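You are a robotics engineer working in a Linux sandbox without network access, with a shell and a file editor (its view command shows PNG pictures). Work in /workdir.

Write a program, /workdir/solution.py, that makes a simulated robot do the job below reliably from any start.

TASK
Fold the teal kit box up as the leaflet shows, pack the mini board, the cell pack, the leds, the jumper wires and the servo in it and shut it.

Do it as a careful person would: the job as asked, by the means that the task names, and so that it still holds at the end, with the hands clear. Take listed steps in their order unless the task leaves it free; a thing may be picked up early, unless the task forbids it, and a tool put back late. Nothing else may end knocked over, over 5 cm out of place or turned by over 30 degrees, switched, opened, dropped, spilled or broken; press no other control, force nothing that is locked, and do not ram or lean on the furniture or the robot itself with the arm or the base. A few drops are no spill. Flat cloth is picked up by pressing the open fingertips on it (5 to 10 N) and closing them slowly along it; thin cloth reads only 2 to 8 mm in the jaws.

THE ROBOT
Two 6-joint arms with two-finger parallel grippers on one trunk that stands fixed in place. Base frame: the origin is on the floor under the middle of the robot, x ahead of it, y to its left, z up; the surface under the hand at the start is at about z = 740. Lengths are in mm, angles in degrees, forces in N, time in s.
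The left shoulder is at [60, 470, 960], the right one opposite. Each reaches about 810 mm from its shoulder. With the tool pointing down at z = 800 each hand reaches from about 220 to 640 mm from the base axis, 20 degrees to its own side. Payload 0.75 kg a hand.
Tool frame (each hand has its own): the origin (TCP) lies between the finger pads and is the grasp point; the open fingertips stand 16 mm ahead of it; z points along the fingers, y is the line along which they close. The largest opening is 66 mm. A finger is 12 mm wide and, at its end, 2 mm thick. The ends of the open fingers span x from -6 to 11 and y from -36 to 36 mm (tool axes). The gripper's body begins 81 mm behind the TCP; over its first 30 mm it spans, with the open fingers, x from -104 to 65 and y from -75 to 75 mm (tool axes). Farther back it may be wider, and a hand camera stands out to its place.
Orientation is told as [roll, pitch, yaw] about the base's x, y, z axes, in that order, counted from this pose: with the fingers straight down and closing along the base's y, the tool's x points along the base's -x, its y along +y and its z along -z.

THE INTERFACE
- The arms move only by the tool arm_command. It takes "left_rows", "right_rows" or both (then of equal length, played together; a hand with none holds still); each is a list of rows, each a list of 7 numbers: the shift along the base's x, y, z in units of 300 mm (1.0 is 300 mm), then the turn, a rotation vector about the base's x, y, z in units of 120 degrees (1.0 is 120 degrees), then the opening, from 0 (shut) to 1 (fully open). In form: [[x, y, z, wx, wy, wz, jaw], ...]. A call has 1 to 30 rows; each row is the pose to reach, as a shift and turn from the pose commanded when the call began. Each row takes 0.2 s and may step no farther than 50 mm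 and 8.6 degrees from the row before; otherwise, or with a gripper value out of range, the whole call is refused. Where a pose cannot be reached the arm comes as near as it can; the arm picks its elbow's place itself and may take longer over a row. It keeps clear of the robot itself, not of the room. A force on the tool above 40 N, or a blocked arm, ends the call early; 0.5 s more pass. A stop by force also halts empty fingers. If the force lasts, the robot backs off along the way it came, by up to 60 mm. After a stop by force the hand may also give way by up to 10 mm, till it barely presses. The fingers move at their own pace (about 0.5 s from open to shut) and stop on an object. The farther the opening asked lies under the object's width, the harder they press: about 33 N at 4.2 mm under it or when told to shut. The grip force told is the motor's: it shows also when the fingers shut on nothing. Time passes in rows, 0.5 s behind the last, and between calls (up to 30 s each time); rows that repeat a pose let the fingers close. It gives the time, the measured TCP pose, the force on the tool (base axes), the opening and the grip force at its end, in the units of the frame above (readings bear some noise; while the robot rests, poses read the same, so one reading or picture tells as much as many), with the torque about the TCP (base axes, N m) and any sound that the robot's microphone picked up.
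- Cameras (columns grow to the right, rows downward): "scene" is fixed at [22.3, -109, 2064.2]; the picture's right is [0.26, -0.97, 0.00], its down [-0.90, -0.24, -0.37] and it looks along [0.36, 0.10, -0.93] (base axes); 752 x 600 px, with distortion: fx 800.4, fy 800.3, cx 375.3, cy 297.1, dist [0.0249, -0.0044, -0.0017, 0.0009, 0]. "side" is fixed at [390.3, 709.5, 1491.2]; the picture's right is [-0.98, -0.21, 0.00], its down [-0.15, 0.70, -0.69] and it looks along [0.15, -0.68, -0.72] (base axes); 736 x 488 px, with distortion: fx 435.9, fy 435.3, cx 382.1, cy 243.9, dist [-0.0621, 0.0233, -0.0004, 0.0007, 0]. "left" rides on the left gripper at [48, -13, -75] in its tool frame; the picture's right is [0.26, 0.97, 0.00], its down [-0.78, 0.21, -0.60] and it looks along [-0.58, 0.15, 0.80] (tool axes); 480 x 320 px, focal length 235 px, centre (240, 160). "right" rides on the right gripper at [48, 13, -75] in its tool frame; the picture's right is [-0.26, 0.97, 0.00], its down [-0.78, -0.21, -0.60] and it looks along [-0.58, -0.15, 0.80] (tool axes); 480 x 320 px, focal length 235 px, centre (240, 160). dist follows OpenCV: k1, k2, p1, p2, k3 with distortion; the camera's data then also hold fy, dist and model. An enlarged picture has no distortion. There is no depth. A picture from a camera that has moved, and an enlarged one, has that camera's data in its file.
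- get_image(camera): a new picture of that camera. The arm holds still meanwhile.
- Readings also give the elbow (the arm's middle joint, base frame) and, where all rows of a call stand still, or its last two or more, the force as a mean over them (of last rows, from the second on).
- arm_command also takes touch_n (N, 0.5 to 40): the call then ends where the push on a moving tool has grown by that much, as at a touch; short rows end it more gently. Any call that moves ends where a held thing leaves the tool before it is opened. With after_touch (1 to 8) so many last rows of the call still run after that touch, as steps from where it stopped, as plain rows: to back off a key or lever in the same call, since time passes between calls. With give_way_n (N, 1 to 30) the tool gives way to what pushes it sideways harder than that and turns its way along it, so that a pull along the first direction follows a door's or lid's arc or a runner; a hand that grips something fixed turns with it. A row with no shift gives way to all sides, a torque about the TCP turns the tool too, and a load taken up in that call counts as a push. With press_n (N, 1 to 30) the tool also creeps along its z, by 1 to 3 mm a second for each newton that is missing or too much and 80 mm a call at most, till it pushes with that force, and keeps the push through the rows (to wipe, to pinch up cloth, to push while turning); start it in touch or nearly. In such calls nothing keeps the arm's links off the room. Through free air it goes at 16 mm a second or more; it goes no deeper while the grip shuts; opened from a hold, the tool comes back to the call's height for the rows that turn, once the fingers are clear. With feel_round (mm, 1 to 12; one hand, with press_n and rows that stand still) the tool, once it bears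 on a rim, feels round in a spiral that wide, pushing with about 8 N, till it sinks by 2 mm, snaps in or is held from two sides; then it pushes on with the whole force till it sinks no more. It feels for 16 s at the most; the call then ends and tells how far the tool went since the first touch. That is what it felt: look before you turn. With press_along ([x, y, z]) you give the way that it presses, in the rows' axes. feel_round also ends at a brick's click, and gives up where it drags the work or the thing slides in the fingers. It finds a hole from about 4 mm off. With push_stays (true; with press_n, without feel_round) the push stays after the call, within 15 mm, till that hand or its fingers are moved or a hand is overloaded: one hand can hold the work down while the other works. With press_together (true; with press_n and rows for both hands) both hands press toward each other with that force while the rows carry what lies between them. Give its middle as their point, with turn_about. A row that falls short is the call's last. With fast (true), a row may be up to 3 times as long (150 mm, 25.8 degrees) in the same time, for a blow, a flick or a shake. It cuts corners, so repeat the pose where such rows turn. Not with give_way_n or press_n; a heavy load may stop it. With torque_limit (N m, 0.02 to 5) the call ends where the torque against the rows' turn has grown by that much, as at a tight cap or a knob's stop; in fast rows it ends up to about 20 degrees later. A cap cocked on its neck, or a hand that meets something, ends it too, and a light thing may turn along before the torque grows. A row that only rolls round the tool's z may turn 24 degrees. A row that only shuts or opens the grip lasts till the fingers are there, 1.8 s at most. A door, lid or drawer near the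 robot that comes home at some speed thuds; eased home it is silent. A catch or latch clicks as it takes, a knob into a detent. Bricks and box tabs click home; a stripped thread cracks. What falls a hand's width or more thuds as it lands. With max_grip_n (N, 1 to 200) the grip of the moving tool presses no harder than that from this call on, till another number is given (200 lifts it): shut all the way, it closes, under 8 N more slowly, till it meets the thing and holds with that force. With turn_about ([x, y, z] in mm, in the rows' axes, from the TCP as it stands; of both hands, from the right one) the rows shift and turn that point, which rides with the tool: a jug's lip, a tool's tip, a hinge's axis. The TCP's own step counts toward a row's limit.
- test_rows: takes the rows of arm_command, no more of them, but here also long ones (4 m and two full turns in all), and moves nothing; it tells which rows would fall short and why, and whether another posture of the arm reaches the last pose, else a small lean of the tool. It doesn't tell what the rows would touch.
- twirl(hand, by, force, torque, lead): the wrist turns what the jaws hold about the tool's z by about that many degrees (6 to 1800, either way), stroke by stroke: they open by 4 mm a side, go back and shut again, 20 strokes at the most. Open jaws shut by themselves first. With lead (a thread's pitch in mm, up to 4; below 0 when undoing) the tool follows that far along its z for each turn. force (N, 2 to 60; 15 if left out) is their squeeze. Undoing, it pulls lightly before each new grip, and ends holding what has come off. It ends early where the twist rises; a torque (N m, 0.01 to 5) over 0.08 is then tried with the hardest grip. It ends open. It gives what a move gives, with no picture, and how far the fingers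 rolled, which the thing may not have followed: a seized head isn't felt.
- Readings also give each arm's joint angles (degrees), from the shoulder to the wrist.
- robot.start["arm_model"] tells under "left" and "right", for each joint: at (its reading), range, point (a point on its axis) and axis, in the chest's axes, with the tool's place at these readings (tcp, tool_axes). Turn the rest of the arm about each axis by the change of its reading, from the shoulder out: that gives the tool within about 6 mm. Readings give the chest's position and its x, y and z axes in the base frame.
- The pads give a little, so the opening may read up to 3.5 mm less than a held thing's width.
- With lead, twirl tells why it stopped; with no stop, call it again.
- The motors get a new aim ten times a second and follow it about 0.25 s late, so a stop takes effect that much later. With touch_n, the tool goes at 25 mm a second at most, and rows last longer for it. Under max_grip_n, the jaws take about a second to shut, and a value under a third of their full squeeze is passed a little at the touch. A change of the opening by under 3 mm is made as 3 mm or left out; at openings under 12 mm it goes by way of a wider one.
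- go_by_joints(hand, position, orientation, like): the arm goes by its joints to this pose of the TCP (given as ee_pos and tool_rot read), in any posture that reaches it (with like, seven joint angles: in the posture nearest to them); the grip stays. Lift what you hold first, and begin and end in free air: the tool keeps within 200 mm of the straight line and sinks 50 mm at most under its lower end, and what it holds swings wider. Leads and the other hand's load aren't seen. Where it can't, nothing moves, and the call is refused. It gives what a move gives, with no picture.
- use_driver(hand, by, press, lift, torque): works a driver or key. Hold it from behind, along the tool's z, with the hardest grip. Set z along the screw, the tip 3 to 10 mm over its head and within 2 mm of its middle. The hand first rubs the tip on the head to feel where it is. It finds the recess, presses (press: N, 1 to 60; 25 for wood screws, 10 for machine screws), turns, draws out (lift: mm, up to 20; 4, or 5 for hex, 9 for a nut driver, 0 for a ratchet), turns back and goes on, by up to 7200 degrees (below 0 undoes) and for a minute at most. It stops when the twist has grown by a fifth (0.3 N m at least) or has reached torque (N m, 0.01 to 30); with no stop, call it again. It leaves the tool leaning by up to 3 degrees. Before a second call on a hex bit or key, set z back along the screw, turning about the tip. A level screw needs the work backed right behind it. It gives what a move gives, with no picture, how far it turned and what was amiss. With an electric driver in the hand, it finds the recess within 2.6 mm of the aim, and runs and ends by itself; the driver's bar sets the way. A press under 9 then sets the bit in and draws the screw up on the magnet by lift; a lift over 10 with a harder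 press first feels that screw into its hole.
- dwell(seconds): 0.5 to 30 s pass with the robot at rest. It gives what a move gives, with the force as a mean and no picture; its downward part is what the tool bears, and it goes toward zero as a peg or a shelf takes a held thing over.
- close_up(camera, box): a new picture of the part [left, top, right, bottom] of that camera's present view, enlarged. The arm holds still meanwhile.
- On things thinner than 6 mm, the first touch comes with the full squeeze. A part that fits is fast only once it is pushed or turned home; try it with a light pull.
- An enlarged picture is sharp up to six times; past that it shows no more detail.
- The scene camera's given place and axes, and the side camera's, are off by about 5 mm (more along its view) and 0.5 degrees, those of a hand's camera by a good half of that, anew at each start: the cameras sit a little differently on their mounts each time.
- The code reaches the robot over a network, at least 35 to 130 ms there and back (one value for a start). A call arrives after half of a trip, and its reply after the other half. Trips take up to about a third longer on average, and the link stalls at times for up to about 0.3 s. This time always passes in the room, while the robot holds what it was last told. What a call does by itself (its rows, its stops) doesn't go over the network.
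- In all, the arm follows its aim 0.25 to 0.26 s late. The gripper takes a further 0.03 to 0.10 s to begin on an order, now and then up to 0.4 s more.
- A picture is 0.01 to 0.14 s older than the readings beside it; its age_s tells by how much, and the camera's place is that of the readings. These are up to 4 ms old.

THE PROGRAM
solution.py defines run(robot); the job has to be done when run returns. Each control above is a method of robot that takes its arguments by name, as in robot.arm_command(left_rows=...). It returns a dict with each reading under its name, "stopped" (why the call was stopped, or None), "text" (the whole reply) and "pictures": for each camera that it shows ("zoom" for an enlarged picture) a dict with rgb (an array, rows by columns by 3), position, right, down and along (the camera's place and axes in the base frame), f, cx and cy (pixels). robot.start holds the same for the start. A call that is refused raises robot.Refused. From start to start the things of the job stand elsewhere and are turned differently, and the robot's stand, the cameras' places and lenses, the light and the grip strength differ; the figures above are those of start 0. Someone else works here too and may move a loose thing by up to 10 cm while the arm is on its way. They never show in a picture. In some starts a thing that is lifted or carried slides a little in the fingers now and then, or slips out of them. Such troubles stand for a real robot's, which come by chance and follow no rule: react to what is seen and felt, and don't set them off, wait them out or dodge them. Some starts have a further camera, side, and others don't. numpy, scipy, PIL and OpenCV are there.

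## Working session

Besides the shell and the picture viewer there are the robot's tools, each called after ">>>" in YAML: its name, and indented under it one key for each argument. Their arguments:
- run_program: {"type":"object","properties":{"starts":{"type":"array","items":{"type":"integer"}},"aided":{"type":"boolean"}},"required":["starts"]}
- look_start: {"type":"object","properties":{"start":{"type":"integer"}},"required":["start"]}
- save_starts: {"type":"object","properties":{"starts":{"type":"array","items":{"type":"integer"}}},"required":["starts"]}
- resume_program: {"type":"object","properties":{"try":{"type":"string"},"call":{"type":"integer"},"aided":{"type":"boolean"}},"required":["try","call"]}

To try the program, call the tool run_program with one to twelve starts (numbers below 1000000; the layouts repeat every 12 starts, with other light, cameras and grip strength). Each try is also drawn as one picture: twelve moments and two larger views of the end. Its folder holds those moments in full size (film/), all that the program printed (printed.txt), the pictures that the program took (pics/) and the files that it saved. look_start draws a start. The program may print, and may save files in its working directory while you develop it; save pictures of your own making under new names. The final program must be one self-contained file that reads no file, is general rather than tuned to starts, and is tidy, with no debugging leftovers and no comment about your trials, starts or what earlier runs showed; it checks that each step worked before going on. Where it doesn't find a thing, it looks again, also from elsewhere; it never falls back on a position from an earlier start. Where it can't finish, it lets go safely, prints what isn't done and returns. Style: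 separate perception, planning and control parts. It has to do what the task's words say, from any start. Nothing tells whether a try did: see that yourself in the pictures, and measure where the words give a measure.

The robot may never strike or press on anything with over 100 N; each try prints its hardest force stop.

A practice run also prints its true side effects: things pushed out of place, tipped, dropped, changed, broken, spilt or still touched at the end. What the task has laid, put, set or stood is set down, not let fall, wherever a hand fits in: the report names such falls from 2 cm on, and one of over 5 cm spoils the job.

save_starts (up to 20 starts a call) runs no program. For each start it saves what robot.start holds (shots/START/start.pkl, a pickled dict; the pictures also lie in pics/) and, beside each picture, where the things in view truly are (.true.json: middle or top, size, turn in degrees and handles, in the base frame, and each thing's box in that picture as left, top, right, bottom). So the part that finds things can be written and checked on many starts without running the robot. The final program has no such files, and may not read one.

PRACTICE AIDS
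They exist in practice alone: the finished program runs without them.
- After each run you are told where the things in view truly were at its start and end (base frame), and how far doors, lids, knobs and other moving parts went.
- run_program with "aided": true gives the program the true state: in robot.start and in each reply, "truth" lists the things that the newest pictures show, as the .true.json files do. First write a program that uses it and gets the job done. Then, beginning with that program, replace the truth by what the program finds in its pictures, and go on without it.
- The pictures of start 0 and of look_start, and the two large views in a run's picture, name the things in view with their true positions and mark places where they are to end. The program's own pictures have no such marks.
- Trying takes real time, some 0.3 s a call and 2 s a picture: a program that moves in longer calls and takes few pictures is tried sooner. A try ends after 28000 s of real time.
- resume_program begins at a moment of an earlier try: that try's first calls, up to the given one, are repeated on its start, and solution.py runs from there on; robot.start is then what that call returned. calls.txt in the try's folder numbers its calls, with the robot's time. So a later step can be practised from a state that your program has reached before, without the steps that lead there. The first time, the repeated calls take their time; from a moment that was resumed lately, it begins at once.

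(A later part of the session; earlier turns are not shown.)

```bash
cd /workdir && cat src/c_see.py
```

```text
# ======================================================================== perception

WOOD_COLOUR = np.float32([0.57, 0.45, 0.325])


def white_balanced(rgb):
    """The picture with its colours scaled so that the table's wood looks as it does in plain light."""
    red, green, blue = cv2.split(np.log(rgb + 1))
    wood = (np.abs(green - blue - 0.37) < 0.24) & (np.abs(red - green - 0.2) < 0.3) & (rgb[..., 1] > 25)
    return rgb * (255 * WOOD_COLOUR / np.median(rgb[wood], 0)) if wood.mean() > 0.05 else rgb


class View:
    """A picture with its camera."""

    def __init__(self, picture):
        self.rgb = picture["rgb"]
        self.place = np.array(picture["position"], float)
        self.axes = Rotation.from_matrix(np.array([picture[k] for k in ("right", "down", "along")]).T).as_matrix()
        self.given = self.place, self.axes
        self.focal = np.array([picture["f"], picture.get("fy", picture["f"])], float)
        self.centre = np.array([picture["cx"], picture["cy"]], float)
        self.dist = np.array(picture.get("dist", [0] * 5), float)
        smooth = white_balanced(cv2.GaussianBlur(self.rgb.astype(np.float32), (0, 0), 0.7))
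        self.hue, self.saturation, self.value = cv2.split(cv2.cvtColor(smooth / 255, cv2.COLOR_RGB2HSV))
        self.teal_level = 2 * (smooth[..., 1:].min(-1) - smooth[..., 0])
        self.teal = self.teal_level / (smooth.sum(-1) + 30)
        self.card = np.clip(self.teal / 0.2, 0, 1)

    def correct(self, pivot, errors):
        """Tilt the camera about a point (two angles) and lift it."""
        R = turn([errors[0], errors[1], 0])
        self.place = pivot + R @ (self.given[0] - pivot) + errors[2] * Z
        self.axes = R @ self.given[1]

    def depth(self, points):
        return (np.asarray(points, float) - self.place) @ self.axes[:, 2]

    def scale(self, point):
        """Pixels per millimetre at a point."""
        return self.focal[0] / self.depth(point)

    def project(self, points):
        d = (np.asarray(points, float) - self.place) @ self.axes
        z = np.maximum(d[..., 2], 1e-3)
        x, y, k = d[..., 0] / z, d[..., 1] / z, self.dist
        r = np.minimum(x * x + y * y, 2.5)
        g = 1 + r * (k[0] + r * (k[1] + r * k[4]))
        return np.stack([x * g + 2 * k[2] * x * y + k[3] * (r + 2 * x * x),
                         y * g + k[2] * (r + 2 * y * y) + 2 * k[3] * x * y], -1) * self.focal + self.centre

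    def rays(self, pixels):
        flat = (np.asarray(pixels, float).reshape(-1, 2) - self.centre) / self.focal
        if self.dist.any():
            flat = cv2.undistortPoints(flat[:, None], np.eye(3), self.dist)[:, 0]
        return np.c_[flat, np.ones(len(flat))] @ self.axes.T

    def on_level(self, pixels, z):
        """Where the pixels' rays meet a level plane."""
        rays = self.rays(pixels)
        return self.place + rays * ((z - self.place[2]) / rays[:, 2:])

    def across(self, points, along):
        """The pixels of points on an edge, and the edge's unit normals in the picture."""
        at = self.project(points)
        tangent = self.project(points + along) - at
        return at, np.c_[tangent[:, 1], -tangent[:, 0]] / (np.linalg.norm(tangent, axis=1)[:, None] + 1e-9)

    def coloured(self, hue, saturation):
        middle, half = (hue[0] + hue[1]) / 2, (hue[1] - hue[0]) / 2
        return ((np.abs(wrap(self.hue - middle)) <= half) & (self.value > 0.08)
                & (self.saturation >= saturation[0]) & (self.saturation <= saturation[1]))

    def wood(self):
        return self.coloured((18, 43), (0.22, 0.64))

    def glare(self):
        """What is much brighter than the wood around it."""
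        wood = self.wood().astype(np.float32)
        width = (int(150 * self.focal[0] * max(-self.axes[2, 2], 0.5) / max(self.place[2] - TABLE, 60)),) * 2
        around = (cv2.blur(self.value * wood, width) + 0.02 * WOOD_COLOUR[0]) / (cv2.blur(wood, width) + 0.02)
        return (self.value > 1.22 * around) & (self.teal < 0.08)

    def hide(self, balls):
        """Mark as unknown what is grey within these balls (middle, radius): the robot's arms."""
        near = np.zeros(self.card.shape, np.uint8)
        for middle, radius in balls:
            if self.depth(middle) > radius:
                cv2.circle(near, np.clip(self.project(middle), -9999, 9999).astype(int).tolist(),
                           int(radius * self.scale(middle)), 1, -1)
        width = 3 + 2 * int(2 * self.scale(TABLE * Z + 400 * X))
        grey = cv2.morphologyEx(near & (np.abs(self.teal) < 0.14), cv2.MORPH_OPEN, np.ones((width, width)))
        self.card[cv2.dilate(grey, np.ones((width, width))) > 0] = np.nan


def sample(image, pixels):
    pixels = np.clip(pixels, -9999, 9999).astype(np.float32)
    return cv2.remap(image, pixels[..., 0], pixels[..., 1], cv2.INTER_LINEAR,
                     borderMode=cv2.BORDER_CONSTANT, borderValue=(np.nan,) * 4)


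def robust_fit(residuals, x, spread, scale, rounds=2):
    """Gauss-Newton with outliers weighed down and a prior of the given spread about zero."""
    prior = 1 / np.asarray(spread, float) ** 2
    for _ in range(rounds):
        r = residuals(x)
        J = np.array([(residuals(x + 1e-3 * e) - r) / 1e-3 for e in np.eye(len(x))]).T
        w = 1 / (1 + (r / scale) ** 2) / max(1.0, scale) ** 2
        x = x - np.linalg.solve(J.T @ (J * w[:, None]) + np.diag(prior), J.T @ (w * r) + prior * x)
    return x, residuals(x)


class Plan:
    """A top view of the table in square cells: rows along x, columns along y."""

    CELL = 4.0
    CORNER = np.array([60.0, -680.0])
    SHAPE = (220, 370)
    POINTS = np.concatenate([CORNER + CELL * np.stack(np.indices(SHAPE), -1), np.full(SHAPE + (1,), TABLE)], -1)

    @classmethod
    def cells(cls, points):
        return (np.asarray(points)[..., :2] - cls.CORNER) / cls.CELL

    @classmethod
    def read(cls, grid, points):
        i = np.clip(np.round(cls.cells(points)).astype(int), 0, np.array(cls.SHAPE) - 1)
        return grid[i[..., 0], i[..., 1]]

    @classmethod
    def covered(cls, hulls):
        """The cells under the convex hulls of these sets of points."""
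        grid = np.zeros(cls.SHAPE, np.uint8)
        for points in hulls:
            corners = np.round(cls.cells(points)[:, ::-1] * 16).astype(np.int32)
            cv2.fillConvexPoly(grid, cv2.convexHull(corners), 1, shift=4)
        return grid > 0

    @classmethod
    def seen(cls, view, image):
        return np.nan_to_num(sample(image.astype(np.float32), view.project(cls.POINTS)))

    @classmethod
    def distance(cls, grid):
        """For each cell, how far it is to the nearest marked one."""
        return cv2.distanceTransform((~grid).astype(np.uint8), cv2.DIST_L2, 5) * cls.CELL


def cast(origin, rays, placings, depth=None, printed=None):
    """For each ray: how far it gets, and whether it ends on printed card (not on a cut edge or the table)."""
    depth = np.full(len(rays), np.inf) if depth is None else depth.copy()
    printed = np.zeros(len(rays), bool) if printed is None else printed.copy()
    for name, (R, t) in placings.items():
        panel = PANELS[name]
        gaps = panel.offsets - panel.normals @ R.T @ (origin - t)
        slopes = panel.normals @ R.T @ rays.T + 1e-12
        reach = gaps[:, None] / slopes
        entries = np.where(slopes < 0, reach, -np.inf)
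        entry = entries.max(0)
        hit = np.flatnonzero((entry < np.where(slopes > 0, reach, np.inf).min(0)) & (entry < depth))
        depth[hit], printed[hit] = entry[hit], panel.printed[entries[:, hit].argmax(0)]
    return depth, printed


RIMS = {name: panel.rim() for name, panel in PANELS.items()}


def rim_points(box):
    return np.vstack([RIMS[name][0] @ R.T + t for name, (R, t) in box.placings().items()])


def match_edges(view, box, reach):
    """Slide the expected look of each piece of edge across the picture, by up to reach mm.

    Gives the indices of the rim points found, their pixels, the search directions and how many were expected.
    """
    placings, step, half = box.placings(), 0.5 * view.scale(box.origin), 8
    along = np.vstack([np.cross(Z, RIMS[name][1]) @ R.T for name, (R, _) in placings.items()])
    at, normal = view.across(rim_points(box), along)

    def lines(i, n):
        return at[i, None] + normal[i, None] * step * np.arange(-n, n + 1)[None, :, None]

    short = lines(slice(None), half)
    depth, printed = (a.reshape(len(at), -1) for a in cast(view.place, view.rays(short), placings))
    steep = np.abs(np.diff(np.pad(np.minimum(depth, 9999), ((0, 0), (1, 1)), "reflect"))) > 6
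    known = ~(printed & steep[:, 1:] & steep[:, :-1])       # a face that is seen edge on may not show
    i = np.flatnonzero(((printed & known).sum(1) >= 4) & ((~printed[:, 2:-2]).sum(1) >= 3)
                       & np.isfinite(sample(view.card, short)).all(1))
    if not len(i):
        return i, at[i], normal[i], 0
    n = int(reach * 2)
    seen = np.lib.stride_tricks.sliding_window_view(sample(view.card, lines(i, half + n)), 2 * half + 1, 1)
    wanted = cv2.GaussianBlur(np.float32(printed[i]), (5, 1), 1.0, borderType=cv2.BORDER_REPLICATE)
    cost = np.nan_to_num(((seen - wanted[:, None]) ** 2 * known[i, None]).sum(2), nan=2 * half)
    best = cost.argmin(1)
    k = np.flatnonzero((cost.min(1) < 1.6) & (best > 0) & (best < 2 * n))
    a, b, c = (cost[k, best[k] + j] for j in (-1, 0, 1))
    offset = step * (best[k] - n + 0.5 * (a - c) / (a - 2 * b + c + 1e-6))
    return i[k], at[i[k]] + normal[i[k]] * offset[:, None], normal[i[k]], len(i)


def fit_box(view, box, spreads, reaches, pivot=None):
    """Fit the box's place, the folds named in spreads and, given a pivot, the camera's errors to its edges.

    Gives the box, the share of its edges that agree, and the camera's errors.
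    """
    def guess(x):
        if pivot is not None:
            view.correct(pivot, x[-3:])
        return box.put(box.moved(*x[:3])).folded({name: box[name] + d for name, d in zip(spreads, x[3:])})

    def residuals(x):
        return ((view.project(rim_points(guess(x))[i]) - pixels) * normals).sum(1) / view.scale(box.origin)

    spread = [20, 20, 10, *spreads.values()] + [0.2, 0.2, 5] * (pivot is not None)
    x = np.zeros(len(spread))
    for reach in reaches:
        i, pixels, normals, expected = match_edges(view, guess(x), reach)
        if len(i) < 25:
            return box, 0.0, np.zeros(3)
        x, misses = robust_fit(residuals, x, spread, max(0.4, reach / 5))
    return guess(x), (np.abs(misses) < 1.2).sum() / expected, x[-3:]


def search_box(view, boxes, turns):
    """Which of these boxes, turned by which of these angles and put where, best covers what is teal."""
    seen = Plan.seen(view, np.nan_to_num(view.card, nan=0.5) - 0.5)
    rims = cv2.findContours((seen > 0).astype(np.uint8), cv2.RETR_EXTERNAL, cv2.CHAIN_APPROX_SIMPLE)[0]
    spectrum = np.fft.rfft2(cv2.drawContours(seen, rims, -1, 0.5, -1), (512, 512))
    found = []
    for box, angle in itertools.product(boxes, turns):
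        trial = box.put(box.moved(0, 0, angle))
        shadow = Plan.covered(view.on_level(view.project(h), TABLE) for h in trial.hulls().values())
        score = np.fft.irfft2(spectrum * np.fft.rfft2(shadow, (512, 512)).conj())
        shift = wrap(np.array(np.unravel_index(score.argmax(), score.shape)), 512) * Plan.CELL
        found.append((score.max() - 0.2 * shadow.sum(), box.put(Frame(*(box.origin[:2] + shift), wrap(trial.yaw)))))
    return max(found, key=lambda f: f[0])[1]


def variants(box, doubt):
    """The box with each combination of some doubtful folds (panel: angles)."""
    return [box.folded(dict(zip(doubt, angles))) for angles in itertools.product(*doubt.values())]


def choose_folds(view, box, doubt):
    """The variant of the box that looks most like the picture."""
    options = variants(box, doubt)
    moving = {n for name in doubt for n in carried_by(name)}
    corners = view.project(np.vstack([h for option in options for n, h in option.hulls().items() if n in moving]))
    low, high = corners.min(0) - 5, corners.max(0) + 5
    pixels = low + (high - low) * np.random.default_rng(0).random((120, 120, 2))
    seen = sample(view.card, pixels).ravel()
    rays, seen = view.rays(pixels)[np.isfinite(seen)], seen[np.isfinite(seen)]
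    rest = cast(view.place, rays, {n: p for n, p in box.placings().items() if n not in moving})

    def mismatch(option):
        placings = {n: p for n, p in option.placings().items() if n in moving}
        return np.abs(cast(view.place, rays, placings, *rest)[1] - seen).sum()

    return min(options, key=mismatch)


def read_box(view, box, doubts):
    """The box's place and doubtful folds in a close picture, after the share of its edges that agree."""
    fits = [fit_box(view, b, {}, (10, 5, 2.5)) for b in (box, search_box(view, [box], range(-6, 7, 3)))]
    seen, readings = max(fits, key=lambda fit: fit[1])[0], []
    for _ in range(2):
        for doubt in doubts:
            seen = choose_folds(view, seen, doubt)
        spreads = {name: 0.4 for name, fold in seen.folds.items() if fold}
        spreads |= {name: 1.5 for doubt in doubts for name in doubt}
        seen, agreement, _ = fit_box(view, seen, spreads, (5, 2.5, 2))
        readings.append((agreement, seen))
        if agreement > 0.7 or not doubts:
            break
    return max(readings, key=lambda r: r[0])


def fit_packet(view, rough, outline):
    """Fit a packet's silhouette to an outline in the picture; gives the mean miss in mm and the packet."""
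    ways = np.array([[cos(a), sin(a)] for a in range(0, 360, 10)]).T
    extent, scale = (outline @ ways).max(0), view.scale(rough.origin)

    def residuals(d):
        return ((view.project(rough.put(rough.moved(*d[:3])).points()) @ ways).max(0) + d[3] - extent) / scale

    d, misses = robust_fit(residuals, np.zeros(4), [15, 15, 20, 0.4], 2.0, rounds=4)
    return np.sqrt(np.mean(misses ** 2)), rough.put(rough.moved(*d[:3]))


def outlines(mask):
    """The outlines of the mask's solid, roughly convex patches."""
    mask = cv2.morphologyEx(mask.astype(np.uint8), cv2.MORPH_CLOSE, np.ones((3, 3)))
    contours = cv2.findContours(mask, cv2.RETR_EXTERNAL, cv2.CHAIN_APPROX_SIMPLE)[0]
    mask = cv2.morphologyEx(cv2.drawContours(mask, contours, -1, 1, -1), cv2.MORPH_OPEN, np.ones((3, 3)))
    for contour in cv2.findContours(mask, cv2.RETR_EXTERNAL, cv2.CHAIN_APPROX_SIMPLE)[0]:
        outline = cv2.convexHull(contour)[:, 0].astype(np.float32)
        if len(outline) >= 4 and cv2.contourArea(contour) > 0.6 * cv2.contourArea(outline):
            yield outline


def as_packet(view, name, outline):
    """The ways in which an outline could be this packet, lying flat or else on a side, each with its miss."""
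    size = PACKETS[name].size
    (x, y), sides, angle = cv2.minAreaRect(view.on_level(outline, TABLE + 12)[:, :2].astype(np.float32))
    if max(sides) > 30 and 0.4 < np.prod(sides) / size[:2].prod() < 2.5:
        for order, doubt in (([0, 1, 2], 0), ([0, 2, 1], 1.2), ([1, 2, 0], 1.4)):
            for yaw in (angle, angle + 90):
                miss, packet = fit_packet(view, Packet(name, x, y, yaw, size[order]), outline)
                yield miss + doubt, packet


def find_packets(view):
    """The packets in a picture, by name. Glare may bleach a packet's top, so that only its size tells it."""
    glare, found = view.glare(), []
    for name, kind in PACKETS.items():
        plain = view.coloured(kind.hue, kind.saturation) & (view.value > kind.value)
        paled = glare & view.coloured(np.add(kind.hue, (-6, 6)), (0, kind.saturation[1]))
        for mask, doubt in ((plain, 0), (plain | paled, 0.2), (plain | glare, 0.9)):
            found += [(miss + doubt, p) for outline in outlines(mask) for miss, p in as_packet(view, name, outline)]
    packets = {}
    for miss, packet in sorted(found, key=lambda f: f[0]):
        if miss < 2.6 and all(np.linalg.norm(packet.origin - p.origin) > 20 for p in packets.values()):
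            packets.setdefault(packet.name, packet)
    return packets


class Table:
    """The table top and the other things on it, as one picture shows them."""

    def __init__(self, view, own):
        """own: the hulls of the job's things, which are not counted as other things."""
        wood = Plan.seen(view, view.wood()) > 0.5
        _, labels, stats, _ = cv2.connectedComponentsWithStats(
            cv2.morphologyEx(wood.astype(np.uint8), cv2.MORPH_OPEN, np.ones((3, 3))))
        large = 1 + np.flatnonzero(stats[1:, cv2.CC_STAT_AREA] > 300)
        self.top = Plan.covered([Plan.POINTS[np.isin(labels, large)]])
        self.inside, self.outside = Plan.distance(~self.top), Plan.distance(self.top)
        shadows = Plan.covered(view.on_level(view.project(h), TABLE) for h in own)
        other = (self.inside > 10) & ~wood & (Plan.distance(shadows) > 7)
        other = cv2.morphologyEx(other.astype(np.uint8), cv2.MORPH_OPEN, np.ones((2, 2)))
        _, labels, stats, _ = cv2.connectedComponentsWithStats(other)
        self.other = other > 0
        self.tall = self.other & (stats[:, cv2.CC_STAT_AREA] > 600)[labels]


def find_rim(view, points, outward, reach):
    """Search up to reach pixels to either side of each point for a step from teal to bare table.

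    Gives the indices of the points found, their pixels and the search directions.
    """
    at, normal = view.across(points, np.cross(Z, outward))
    normal *= np.sign(((view.project(points + outward) - at) * normal).sum(1))[:, None]
    steps = np.arange(-reach - 4, reach + 4.1, 0.5)
    line = at[:, None] + normal[:, None] * steps[None, :, None]
    teal, level = sample(view.teal, line), sample(view.teal_level, line)
    on_rim = (teal[:, :-16] > 0.2) & (teal[:, 16:] < -0.12)
    score = np.nan_to_num(np.where(on_rim, level[:, 6:-10] - level[:, 10:-6], 0))
    best = score.argmax(1)
    i = np.flatnonzero((score.max(1) > 15) & (best > 0) & (best < score.shape[1] - 1) & (view.depth(points) > 20))
    a, b, c = (score[i, best[i] + k] for k in (-1, 0, 1))
    offset = steps[8:-8][best[i]] + 0.25 * (a - c) / (a - 2 * b + c - 1e-6)
    return i, at[i] + normal[i] * offset[:, None], normal[i]


def blank_rim(box):
    """Points on the upper rim of the flat blank, with their outward normals."""
    points, normals = (np.vstack([rim[k] for rim in RIMS.values()]) for k in (0, 1))
    free = [not any(panel.covers(p[:2]) for panel in PANELS.values()) for p in points + 4 * normals]
    return box.at(points[free] + CARD / 2 * Z), box.dir(normals[free])


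def calibrate_arm(model, shots, touches=()):
    """Fit an arm's errors to hand pictures (view, joints, mount, box) of the flat blank, and touches (joints, z).

    Gives the number of rim points that agree, and the median miss in pixels.
    """
    rims = [blank_rim(box) for *_, box in shots]

    def place(errors):
        for view, q, mount, _ in shots:
            view.place, view.axes = model.camera(q, mount, errors)

    def residuals(errors):
        place(errors)
        seen = [((shot[0].project(points[i]) - pixel) * normal).sum(1)
                for shot, (points, _), (i, pixel, normal) in zip(shots, rims, found)]
        return np.concatenate(seen + [np.full(20, model.tip(q, errors)[0][2] - z) for q, z in touches])

    for reach in (45, 35, 24, 14, 8, 5, 4):
        place(model.errors)
        found = [find_rim(shot[0], *rim, reach) for shot, rim in zip(shots, rims)]
        model.errors, misses = robust_fit(residuals, model.errors, model.SPREAD / 2, max(0.7, reach / 6))
    return int((np.abs(misses) < 1.5).sum()), np.median(np.r_[np.abs(misses), 9])


def angles(low, high, step=1.5):
    return np.arange(low, high + 0.01, step)


class Eyes:
    """Keeps track of the box, the packets and the table by the scene camera."""

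    def __init__(self, rig):
        self.rig = rig
        self.overview = View(rig.robot.start["pictures"]["scene"])
        self.pivot, self.errors = np.array([400, 0, TABLE]), np.zeros(3)
        self.box = None
        self.packets = {}
        self.packed = {}
        self.table = None

    def view(self, points=None, margin=40):
        """A new picture: the whole scene, or these points enlarged."""
        if points is None:
            picture = self.rig.call("get_image", camera="scene")["pictures"]["scene"]
        else:
            pixels, pad = self.overview.project(points), margin * self.overview.scale(points[0])
            size = np.array(self.overview.card.shape[::-1])
            part = np.r_[np.clip(pixels.min(0) - pad, 0, size - 60), np.clip(pixels.max(0) + pad, 60, size)]
            picture = self.rig.call("close_up", camera="scene", box=part.astype(int).tolist())["pictures"]["zoom"]
        view = View(picture)
        view.correct(self.pivot, self.errors)
        view.hide(self.rig.bulk())
        return view

    def find_blank(self):
        """Find the flat blank anywhere on the table, and true the camera on its known outline."""
        for _ in range(3):
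            view = self.view()
            box = search_box(view, [Box(*self.pivot[:2], 0)], range(-180, 180, 6))
            box = search_box(view, [box], range(-4, 5))
            box, agreement, errors = fit_box(self.view(box.points()), box, {}, (12, 6, 3, 2), self.pivot)
            if agreement > 0.5:
                self.box, self.errors = box, errors
                return
        raise Trouble("the teal blank is not to be seen")

    def look(self, *doubts):
        """Find the box anew. Each doubt (panel: angles) names folds that may have changed."""
        box, readings = self.box, []
        for enough in (0.5, 0.5, 0.45, 0.35):
            flattest = box.folded({name: min(a, key=abs) for doubt in doubts for name, a in doubt.items()})
            agreement, seen = read_box(self.view(np.vstack([box.points(), flattest.points()])), box, doubts)
            readings.append((agreement * (np.linalg.norm(seen.origin - box.origin) < 35), seen))
            agreement, seen = max(readings, key=lambda r: r[0])
            if agreement > enough:
                self.box = seen
                return seen
            whole = self.view()
            box = search_box(whole, variants(box, doubts[0] if doubts else {}), [0])
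            box = search_box(whole, [box], range(-45, 46, 3))
        raise Trouble("the box does not look as it should")

    def see_unmoved(self, mm=9, degrees=4):
        before = self.box
        if not self.look().is_near(before, mm, degrees):
            raise Trouble("the box has moved")

    def survey(self):
        """Find the packets and map the table. Packets that were put into the box go along with it."""
        whole = self.view()
        seen = find_packets(whole)
        places = [p.origin for p in seen.values()]
        if len(seen | self.packed) < len(PACKETS) or not places:
            places += [[x, y, TABLE] for x in (260, 700) for y in (-450, 0)]
        seen |= find_packets(self.view(np.array(places), 70))
        carried = {name: packet.put(packet.carried(box, self.box)) for name, (packet, box) in self.packed.items()}
        self.packets = seen | {name: p for name, p in carried.items() if seen.get(name, p).is_near(p, 30, 181)}
        self.table = Table(whole, [*self.box.hulls().values(), *(p.points() for p in self.packets.values())])

    def packet_near(self, packet):
        """Look for a packet with the right hand's camera, and else with the scene camera around its last place."""
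        return (find_packets(self.rig.hand_view("right")[0]).get(packet.name)
                or find_packets(self.view([packet.origin], 150)).get(packet.name))
```

```bash
cd /workdir && cat dev/load.py dev/log.py; cat dev/mc.py; sed -n 1,147p src/b_box.py | grep -n "PACKETS" -A12 | head -60
```

```text
import glob,pickle,json,time,os,sys
for _f in sorted(glob.glob('/workdir/src/[a-y]*.py')): exec(compile(open(_f).read(),_f,'exec'))
np.set_printoptions(precision=1,suppress=True,linewidth=200)
def pic(f):
    j=json.load(open(f[:-4]+'.json'));j['rgb']=cv2.imread(f)[...,::-1].copy();return j
def overlay(view,box,k=1):
    im=view.rgb.copy();im[np.isnan(view.card)]//=3
    px=np.stack(np.meshgrid(np.arange(im.shape[1]),np.arange(im.shape[0])),-1)
    m=cast(view.place,view.rays(px),box.placings())[1].reshape(im.shape[:2]).astype(np.uint8)
    im[cv2.morphologyEx(m,cv2.MORPH_GRADIENT,np.ones((2,2)))>0]=(255,0,255);return im
"""development wrapper: logs moves and looks against the truth, keeps state for resuming"""
import glob,pickle,json,time,os,sys,traceback
for _f in sorted(glob.glob('/workdir/src/[a-y]*.py')): exec(compile(open(_f).read(),_f,'exec'))
np.set_printoptions(precision=1,suppress=True,linewidth=200)
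NAMES={'left side':'near wall','right side':'far wall','left front ear':'near front ear','right front ear':'far front ear','left back ear':'near back ear','right back ear':'far back ear','left lid wing':'near wing','right lid wing':'far wing','lid flap':'tuck'}
SH={'near wall':'NW','far wall':'FAR','near front ear':'nfe','far front ear':'ffe','near back ear':'nbe','far back ear':'fbe','front wall':'FW','wall top':'WT','inner wall':'IW','back wall':'BW','lid':'LID','near wing':'nwg','far wing':'fwg','tuck':'TK'}
class S: n=0;T={};said={};job=None;kept={};extra='';off=None;t0=time.time();ts=0
def out(*a):
    with open('log.txt','a') as f: print(*a,file=f)
def print(*a,_p=print,**k):
    _p(*a,**k)
    if not k: out('!!',*a)
def note(r):
    S.ts=r.get('time_s',S.ts)
    for t in r.get('truth',[]): S.T[t['name']]=t
def truefolds(): return {NAMES.get(n[13:],n[13:]):t['now'] for n,t in S.T.items() if 'now' in t and n.startswith('teal')}
def state():
    o='';b=S.T.get('teal kit box')
    if b:
        p=np.r_[b['centre'],b['yaw'],b['tilt']]
        if 'box' not in S.said or np.abs(p-S.said['box']).max()>1.9: S.said['box']=p;o+='box(%.0f,%.0f,%.0f y%.0f t%.0f) '%tuple(p-[0,0,741,0,0])
    for n,v in truefolds().items():
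        if abs(v-S.said.get(n,0))>1.4: S.said[n]=v;o+=f'{SH[n]}={v:.0f} '
    return o
_call=Rig.call
def call(s,control,**k):
    S.n+=1;r=_call(s,control,**k);note(r)
    if r.get('stopped'): S.extra+=' STOP:'+r['stopped'][:60]
    if r.get('heard'): S.extra+=' heard:'+str(r['heard'])
    return r
Rig.call=call
def where():
    f=[x for x in traceback.extract_stack() if 'src/' in x.filename and 'control' not in x.filename and x.name not in('work','move','see_unmoved','hold')]
    return f'{f[-1].name}:{f[-1].lineno}' if f else ''
_move=Rig.move
def move(s,**k):
    try: _move(s,**k)
    finally:
        B=S.job.box or Frame(0,0,0);f=lambda v,k=0:','.join(f'{x:.{k}f}' for x in v);o=f'  {S.n} {where()}'
        for h in HANDS:
            if h in k and (not(isinstance(k[h],list) and k[h][-1].tip is None) or len([x for x in HANDS if x in k])==1):
                a=s.arms[h];o+=f" {h[0].upper()} {f(B.local(a.tip))} e {f((a.tip-a.aim.tip)@B.R)} F {f(a.force@B.R)}"+(f" w{a.width}" if a.width>a.aim.jaw+1 else '')
        out(o,'|',state()+S.extra);S.extra=''
Rig.move=move
_fit=fit_box
def fit_box(*a,**k):
    r=_fit(*a,**k);S.share=r[1];return r
_look=Eyes.look
def look(s,*doubts):
    b=_look(s,*doubts);t=S.T.get('teal kit box');o=''
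    if t:
        d=np.r_[b.origin[:2]-t['centre'][:2],b.yaw-t['yaw']]
        if S.off is None: S.off=d
        o=f'err {d-S.off}'
    T=truefolds();names=[n for d in doubts for n in d]
    out(f"{'' if doubts else '  '}{S.n} look {b.origin[:2]} {b.yaw:.1f} q{S.share:.2f} {o}",' '.join(f"{SH[n]}={b[n]:.0f}"+(f"({T[n]:.0f})" if n in T and abs(T[n]-b[n])>1.5 else '') for n in SH if n in names or n in T and abs(T[n]-b[n])>4))
    return b
Eyes.look=look
_cal=calibrate_arm
def calibrate_arm(model,shots,touches=()):
    t=time.time();pickle.dump([(cv2.imencode('.png',v.rgb)[1],q,m,(*b.origin[:2],b.yaw)) for v,q,m,b in shots],open(f'shots_{model.chain.sign}.pkl','wb'))
    dz=[round(model.tip(q)[0][2]-z,1) for q,z in touches];r=_cal(model,shots,touches);touches and out('cal dz',*dz,len(shots),r[0],round(r[1],2),model.errors,round(time.time()-t));return r
_pn=Eyes.packet_near
def packet_near(s,q):
    n=S.n;p=_pn(s,q);out('  hand sees' if S.n==n+1 else '!! scene sees',q.name,p and (p.origin-q.origin)[:2],p and round(wrap(p.yaw-q.yaw,180)),p and p.size)
    return p
Eyes.packet_near=packet_near
_take=Job.take
def take(s,step):
    e=s.eyes;S.kept[S.n]=dict(arms={h:(a.model.errors,) for h,a in s.rig.arms.items()},box=(*e.box.origin[:2],e.box.yaw,e.box.folds),errors=e.errors,stations={k:(*f.origin[:2],f.yaw) for k,f in s.stations.items()},tries=dict(s.tries),todo=len(s.to_do),heard=s.rig.clicks,packed={n:((*p.origin[:2],p.yaw,p.size),(*b.origin[:2],b.yaw)) for n,(p,b) in e.packed.items()},off=S.off,scene=S.scene)
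    pickle.dump(S.kept,open('kept.pkl','wb'))
    out(f'== {S.n} {step.name} (sim {S.ts:.0f} real {time.time()-S.t0:.0f})')
    if S.stop and S.stop in step.name: raise Trouble('stop asked')
    _take(s,step)
Job.take=take
def dev(run_no=None,call=0,stop=None,before=None):
    def go(robot):
        S.stop=stop;S.kept={};S.T={};S.said={};S.off=None;S.n=0;S.t0=time.time();note(robot.start);K=None
        if run_no:
            S.kept={k:v for k,v in pickle.load(open(glob.glob(f'/workdir/runs/{run_no}*/kept.pkl')[0],'rb')).items() if k<=call};K=S.kept[call]
            robot.start.setdefault('pictures',{})['scene']=K['scene']
            if 'left_ee_pos' not in robot.start: robot.start.update(robot.dwell(seconds=.5));robot.start['pictures']={'scene':K['scene']};call_=1
            else: call_=0
        S.scene={k:(np.zeros_like(v) if k=='rgb' else v) for k,v in robot.start['pictures']['scene'].items()}
        S.job=job=Job(robot)
        try:
            if K:
                S.n=call+call_;S.off=K['off'];e=job.eyes;e.box=Box(*K['box']);e.errors=K['errors'];job.stations={k:Frame(*v) for k,v in K['stations'].items()}
                job.tries.update(K['tries']);job.passed={n for n in PANELS if e.box[n]>68 and any('ear' in k for k in K['tries'])};job.to_do=job.to_do[-K['todo']:];job.rig.clicks=K['heard'] if isinstance(K['heard'],int) else K['heard'].count('click');job.stations.setdefault('near wing',job.stations['lid']);e.packed={n:(Packet(n,*p),Frame(*b)) for n,(p,b) in K.get('packed',{}).items()}
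                for h,a in job.rig.arms.items(): a.model.errors=K['arms'][h][0];job.rig.jump(h,PARKING[h],DOWN)
                before and exec(before,globals(),dict(job=job,e=e,f=job.folder))
                e.survey();job.table=e.table
            else: job.prepare();out('stations',[(round(f.origin[0]),round(f.origin[1])) for k,f in job.stations.items()],'cam',job.eyes.errors,'off',S.off,'found',len(job.eyes.packets),'edge',[Plan.POINTS[job.table.top[:,int(Plan.cells(np.array([0,y]))[1])].argmax(),0,0] for y in (-50,80)])
            job.work();out('DONE',S.n,f'sim {S.ts:.0f} real {time.time()-S.t0:.0f}',{SH[k]:round(v) for k,v in truefolds().items()})
        except Exception as e: out('ERR',repr(e),' < '.join(f'{x.name}:{x.lineno}' for x in traceback.extract_tb(e.__traceback__)[::-1]))
    return go
"""planning test: packets displaced by up to 100 mm; python3 dev/mc.py N seed"""
import sys,json,time;sys.argv,A=['x','0','none'],sys.argv
exec(open('/workdir/dev/dry.py').read())
def pic(f):
    j=json.load(open(f[:-4]+'.json'));j['rgb']=cv2.imread(f)[...,::-1].copy();return j
e=job.eyes;P=job.packer;rng=np.random.default_rng(int(A[2]))
Eyes.packet_near=lambda s,p:p;Packer.holds=lambda s,g:True
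_pt=plan_transfer;_ps=plan_slide;last={}
def plan_transfer(arm,packet,*a):
    r=_pt(arm,packet,*a)
    if r: last['to']=r[2];last['tilt']=round(np.degrees(np.arccos(-r[0].R[2,2])))
    return r
def plan_slide(arm,packet,*a):
    r=_ps(arm,packet,*a);last['to']=Frame(*(packet.origin+r[1])[:2],packet.yaw);last['tilt']='slide%d'%np.degrees(np.arccos(-r[2][2,2]));return r
FOLD={n:90 for n in PANELS if 'wall' in n or 'ear' in n or 'wing' in n}|{'back wall':30,'tuck':50}
seen={}
for k in sorted(glob.glob('/workdir/runs/05[26]*/kept.pkl')): seen[int(k.split('start')[1].split('/')[0])%12]=k
for lay,k in sorted(seen.items()):
    K=list(pickle.load(open(k,'rb')).values())[0];v=View(pic(k[:-8]+'pics/003_scene.png'));v.correct(e.pivot,K['errors'])
    for h in HANDS: rig.arms[h].model.errors=K['arms'][h][0]
    b0=Box(*K['box']);p0=find_packets(v);e.table=Table(v,[*b0.hulls().values(),*(p.points() for p in p0.values())])
    st={n:Frame(*x) for n,x in K['stations'].items()};res=collections.Counter();t0=time.time()
    for i in range(int(A[1])):
        name=list(p0)[i%len(p0)];early=i%2
        e.box=b0 if early else Box(*K['stations']['lid'],FOLD)
        zone=work_zone(b0,[st['near wall']],st,'near wall')
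        others={n:p for n,p in p0.items() if n!=name and (early or not Plan.read(zone,p.footprint()).any())}
        H=height_map(e.table,e.box,others.values())
        for _ in range(200):
            a=rng.uniform(0,360);p=p0[name].put(Frame(*(p0[name].origin[:2]+rng.uniform(60,100)*np.array([cos(a),sin(a)])),rng.uniform(0,180)))
            if Plan.read(H,p.footprint(4)).max()==0 and Plan.read(e.table.inside,p.footprint()).min()>0 and (not early or Plan.read(zone,p.footprint()).any()): break
        else: continue
        e.packets=others|{name:p};e.packed={};tr=[];rig.warn=set();rig.plat=999
        for n in range(5):
            for h in HANDS: jump(rig,h,PARKING[h],DOWN)
            try: P.put_aside(name,zone) if early else P.stow(name)
            except Trouble as t: tr.append(str(t));break
            q=e.packets[name]=p.put(last['to']);tr.append(last['tilt'])
            if (not Plan.read(zone,q.footprint()).any()) if early else is_stowed(e.box,q): break
        else: tr.append('never')
        bad=isinstance(tr[-1],str) and 'slide' not in tr[-1] or rig.warn or rig.plat<190
        res[len(tr) if not bad else 'bad']+=1
        if bad: print('   ',lay,'early' if early else 'late',name,p.origin[:2].round(),round(p.yaw),tr,rig.warn,round(rig.plat))
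    print(lay,dict(res),round(time.time()-t0),flush=True)
124:PACKETS = {"mini board": Kind((72, 44, 17), (240, 295), (0.16, 1), 0.1, (-38, 33)),
125-           "cell pack": Kind((54, 32, 16), (43, 68), (0.45, 1), 0.1, (45, -28)),
126-           "leds": Kind((48, 34, 17), (-16, 12), (0.33, 1), 0.1, (1, -34)),
127-           "jumper wires": Kind((70, 30, 16), (-180, 180), (0, 0.2), 0.42, (12, 34)),
128-           "servo": Kind((44, 36, 18), (18, 39), (0.61, 1), 0.1, (-43, -36))}
129-
130-
131-class Packet(Frame):
132-    """A packet where it lies; its size is its length along the frame's first axis, its width and its height."""
133-
134-    def __init__(self, name, x, y, yaw, size):
135-        super().__init__(x, y, yaw)
136-        self.name, self.size = name, size
```

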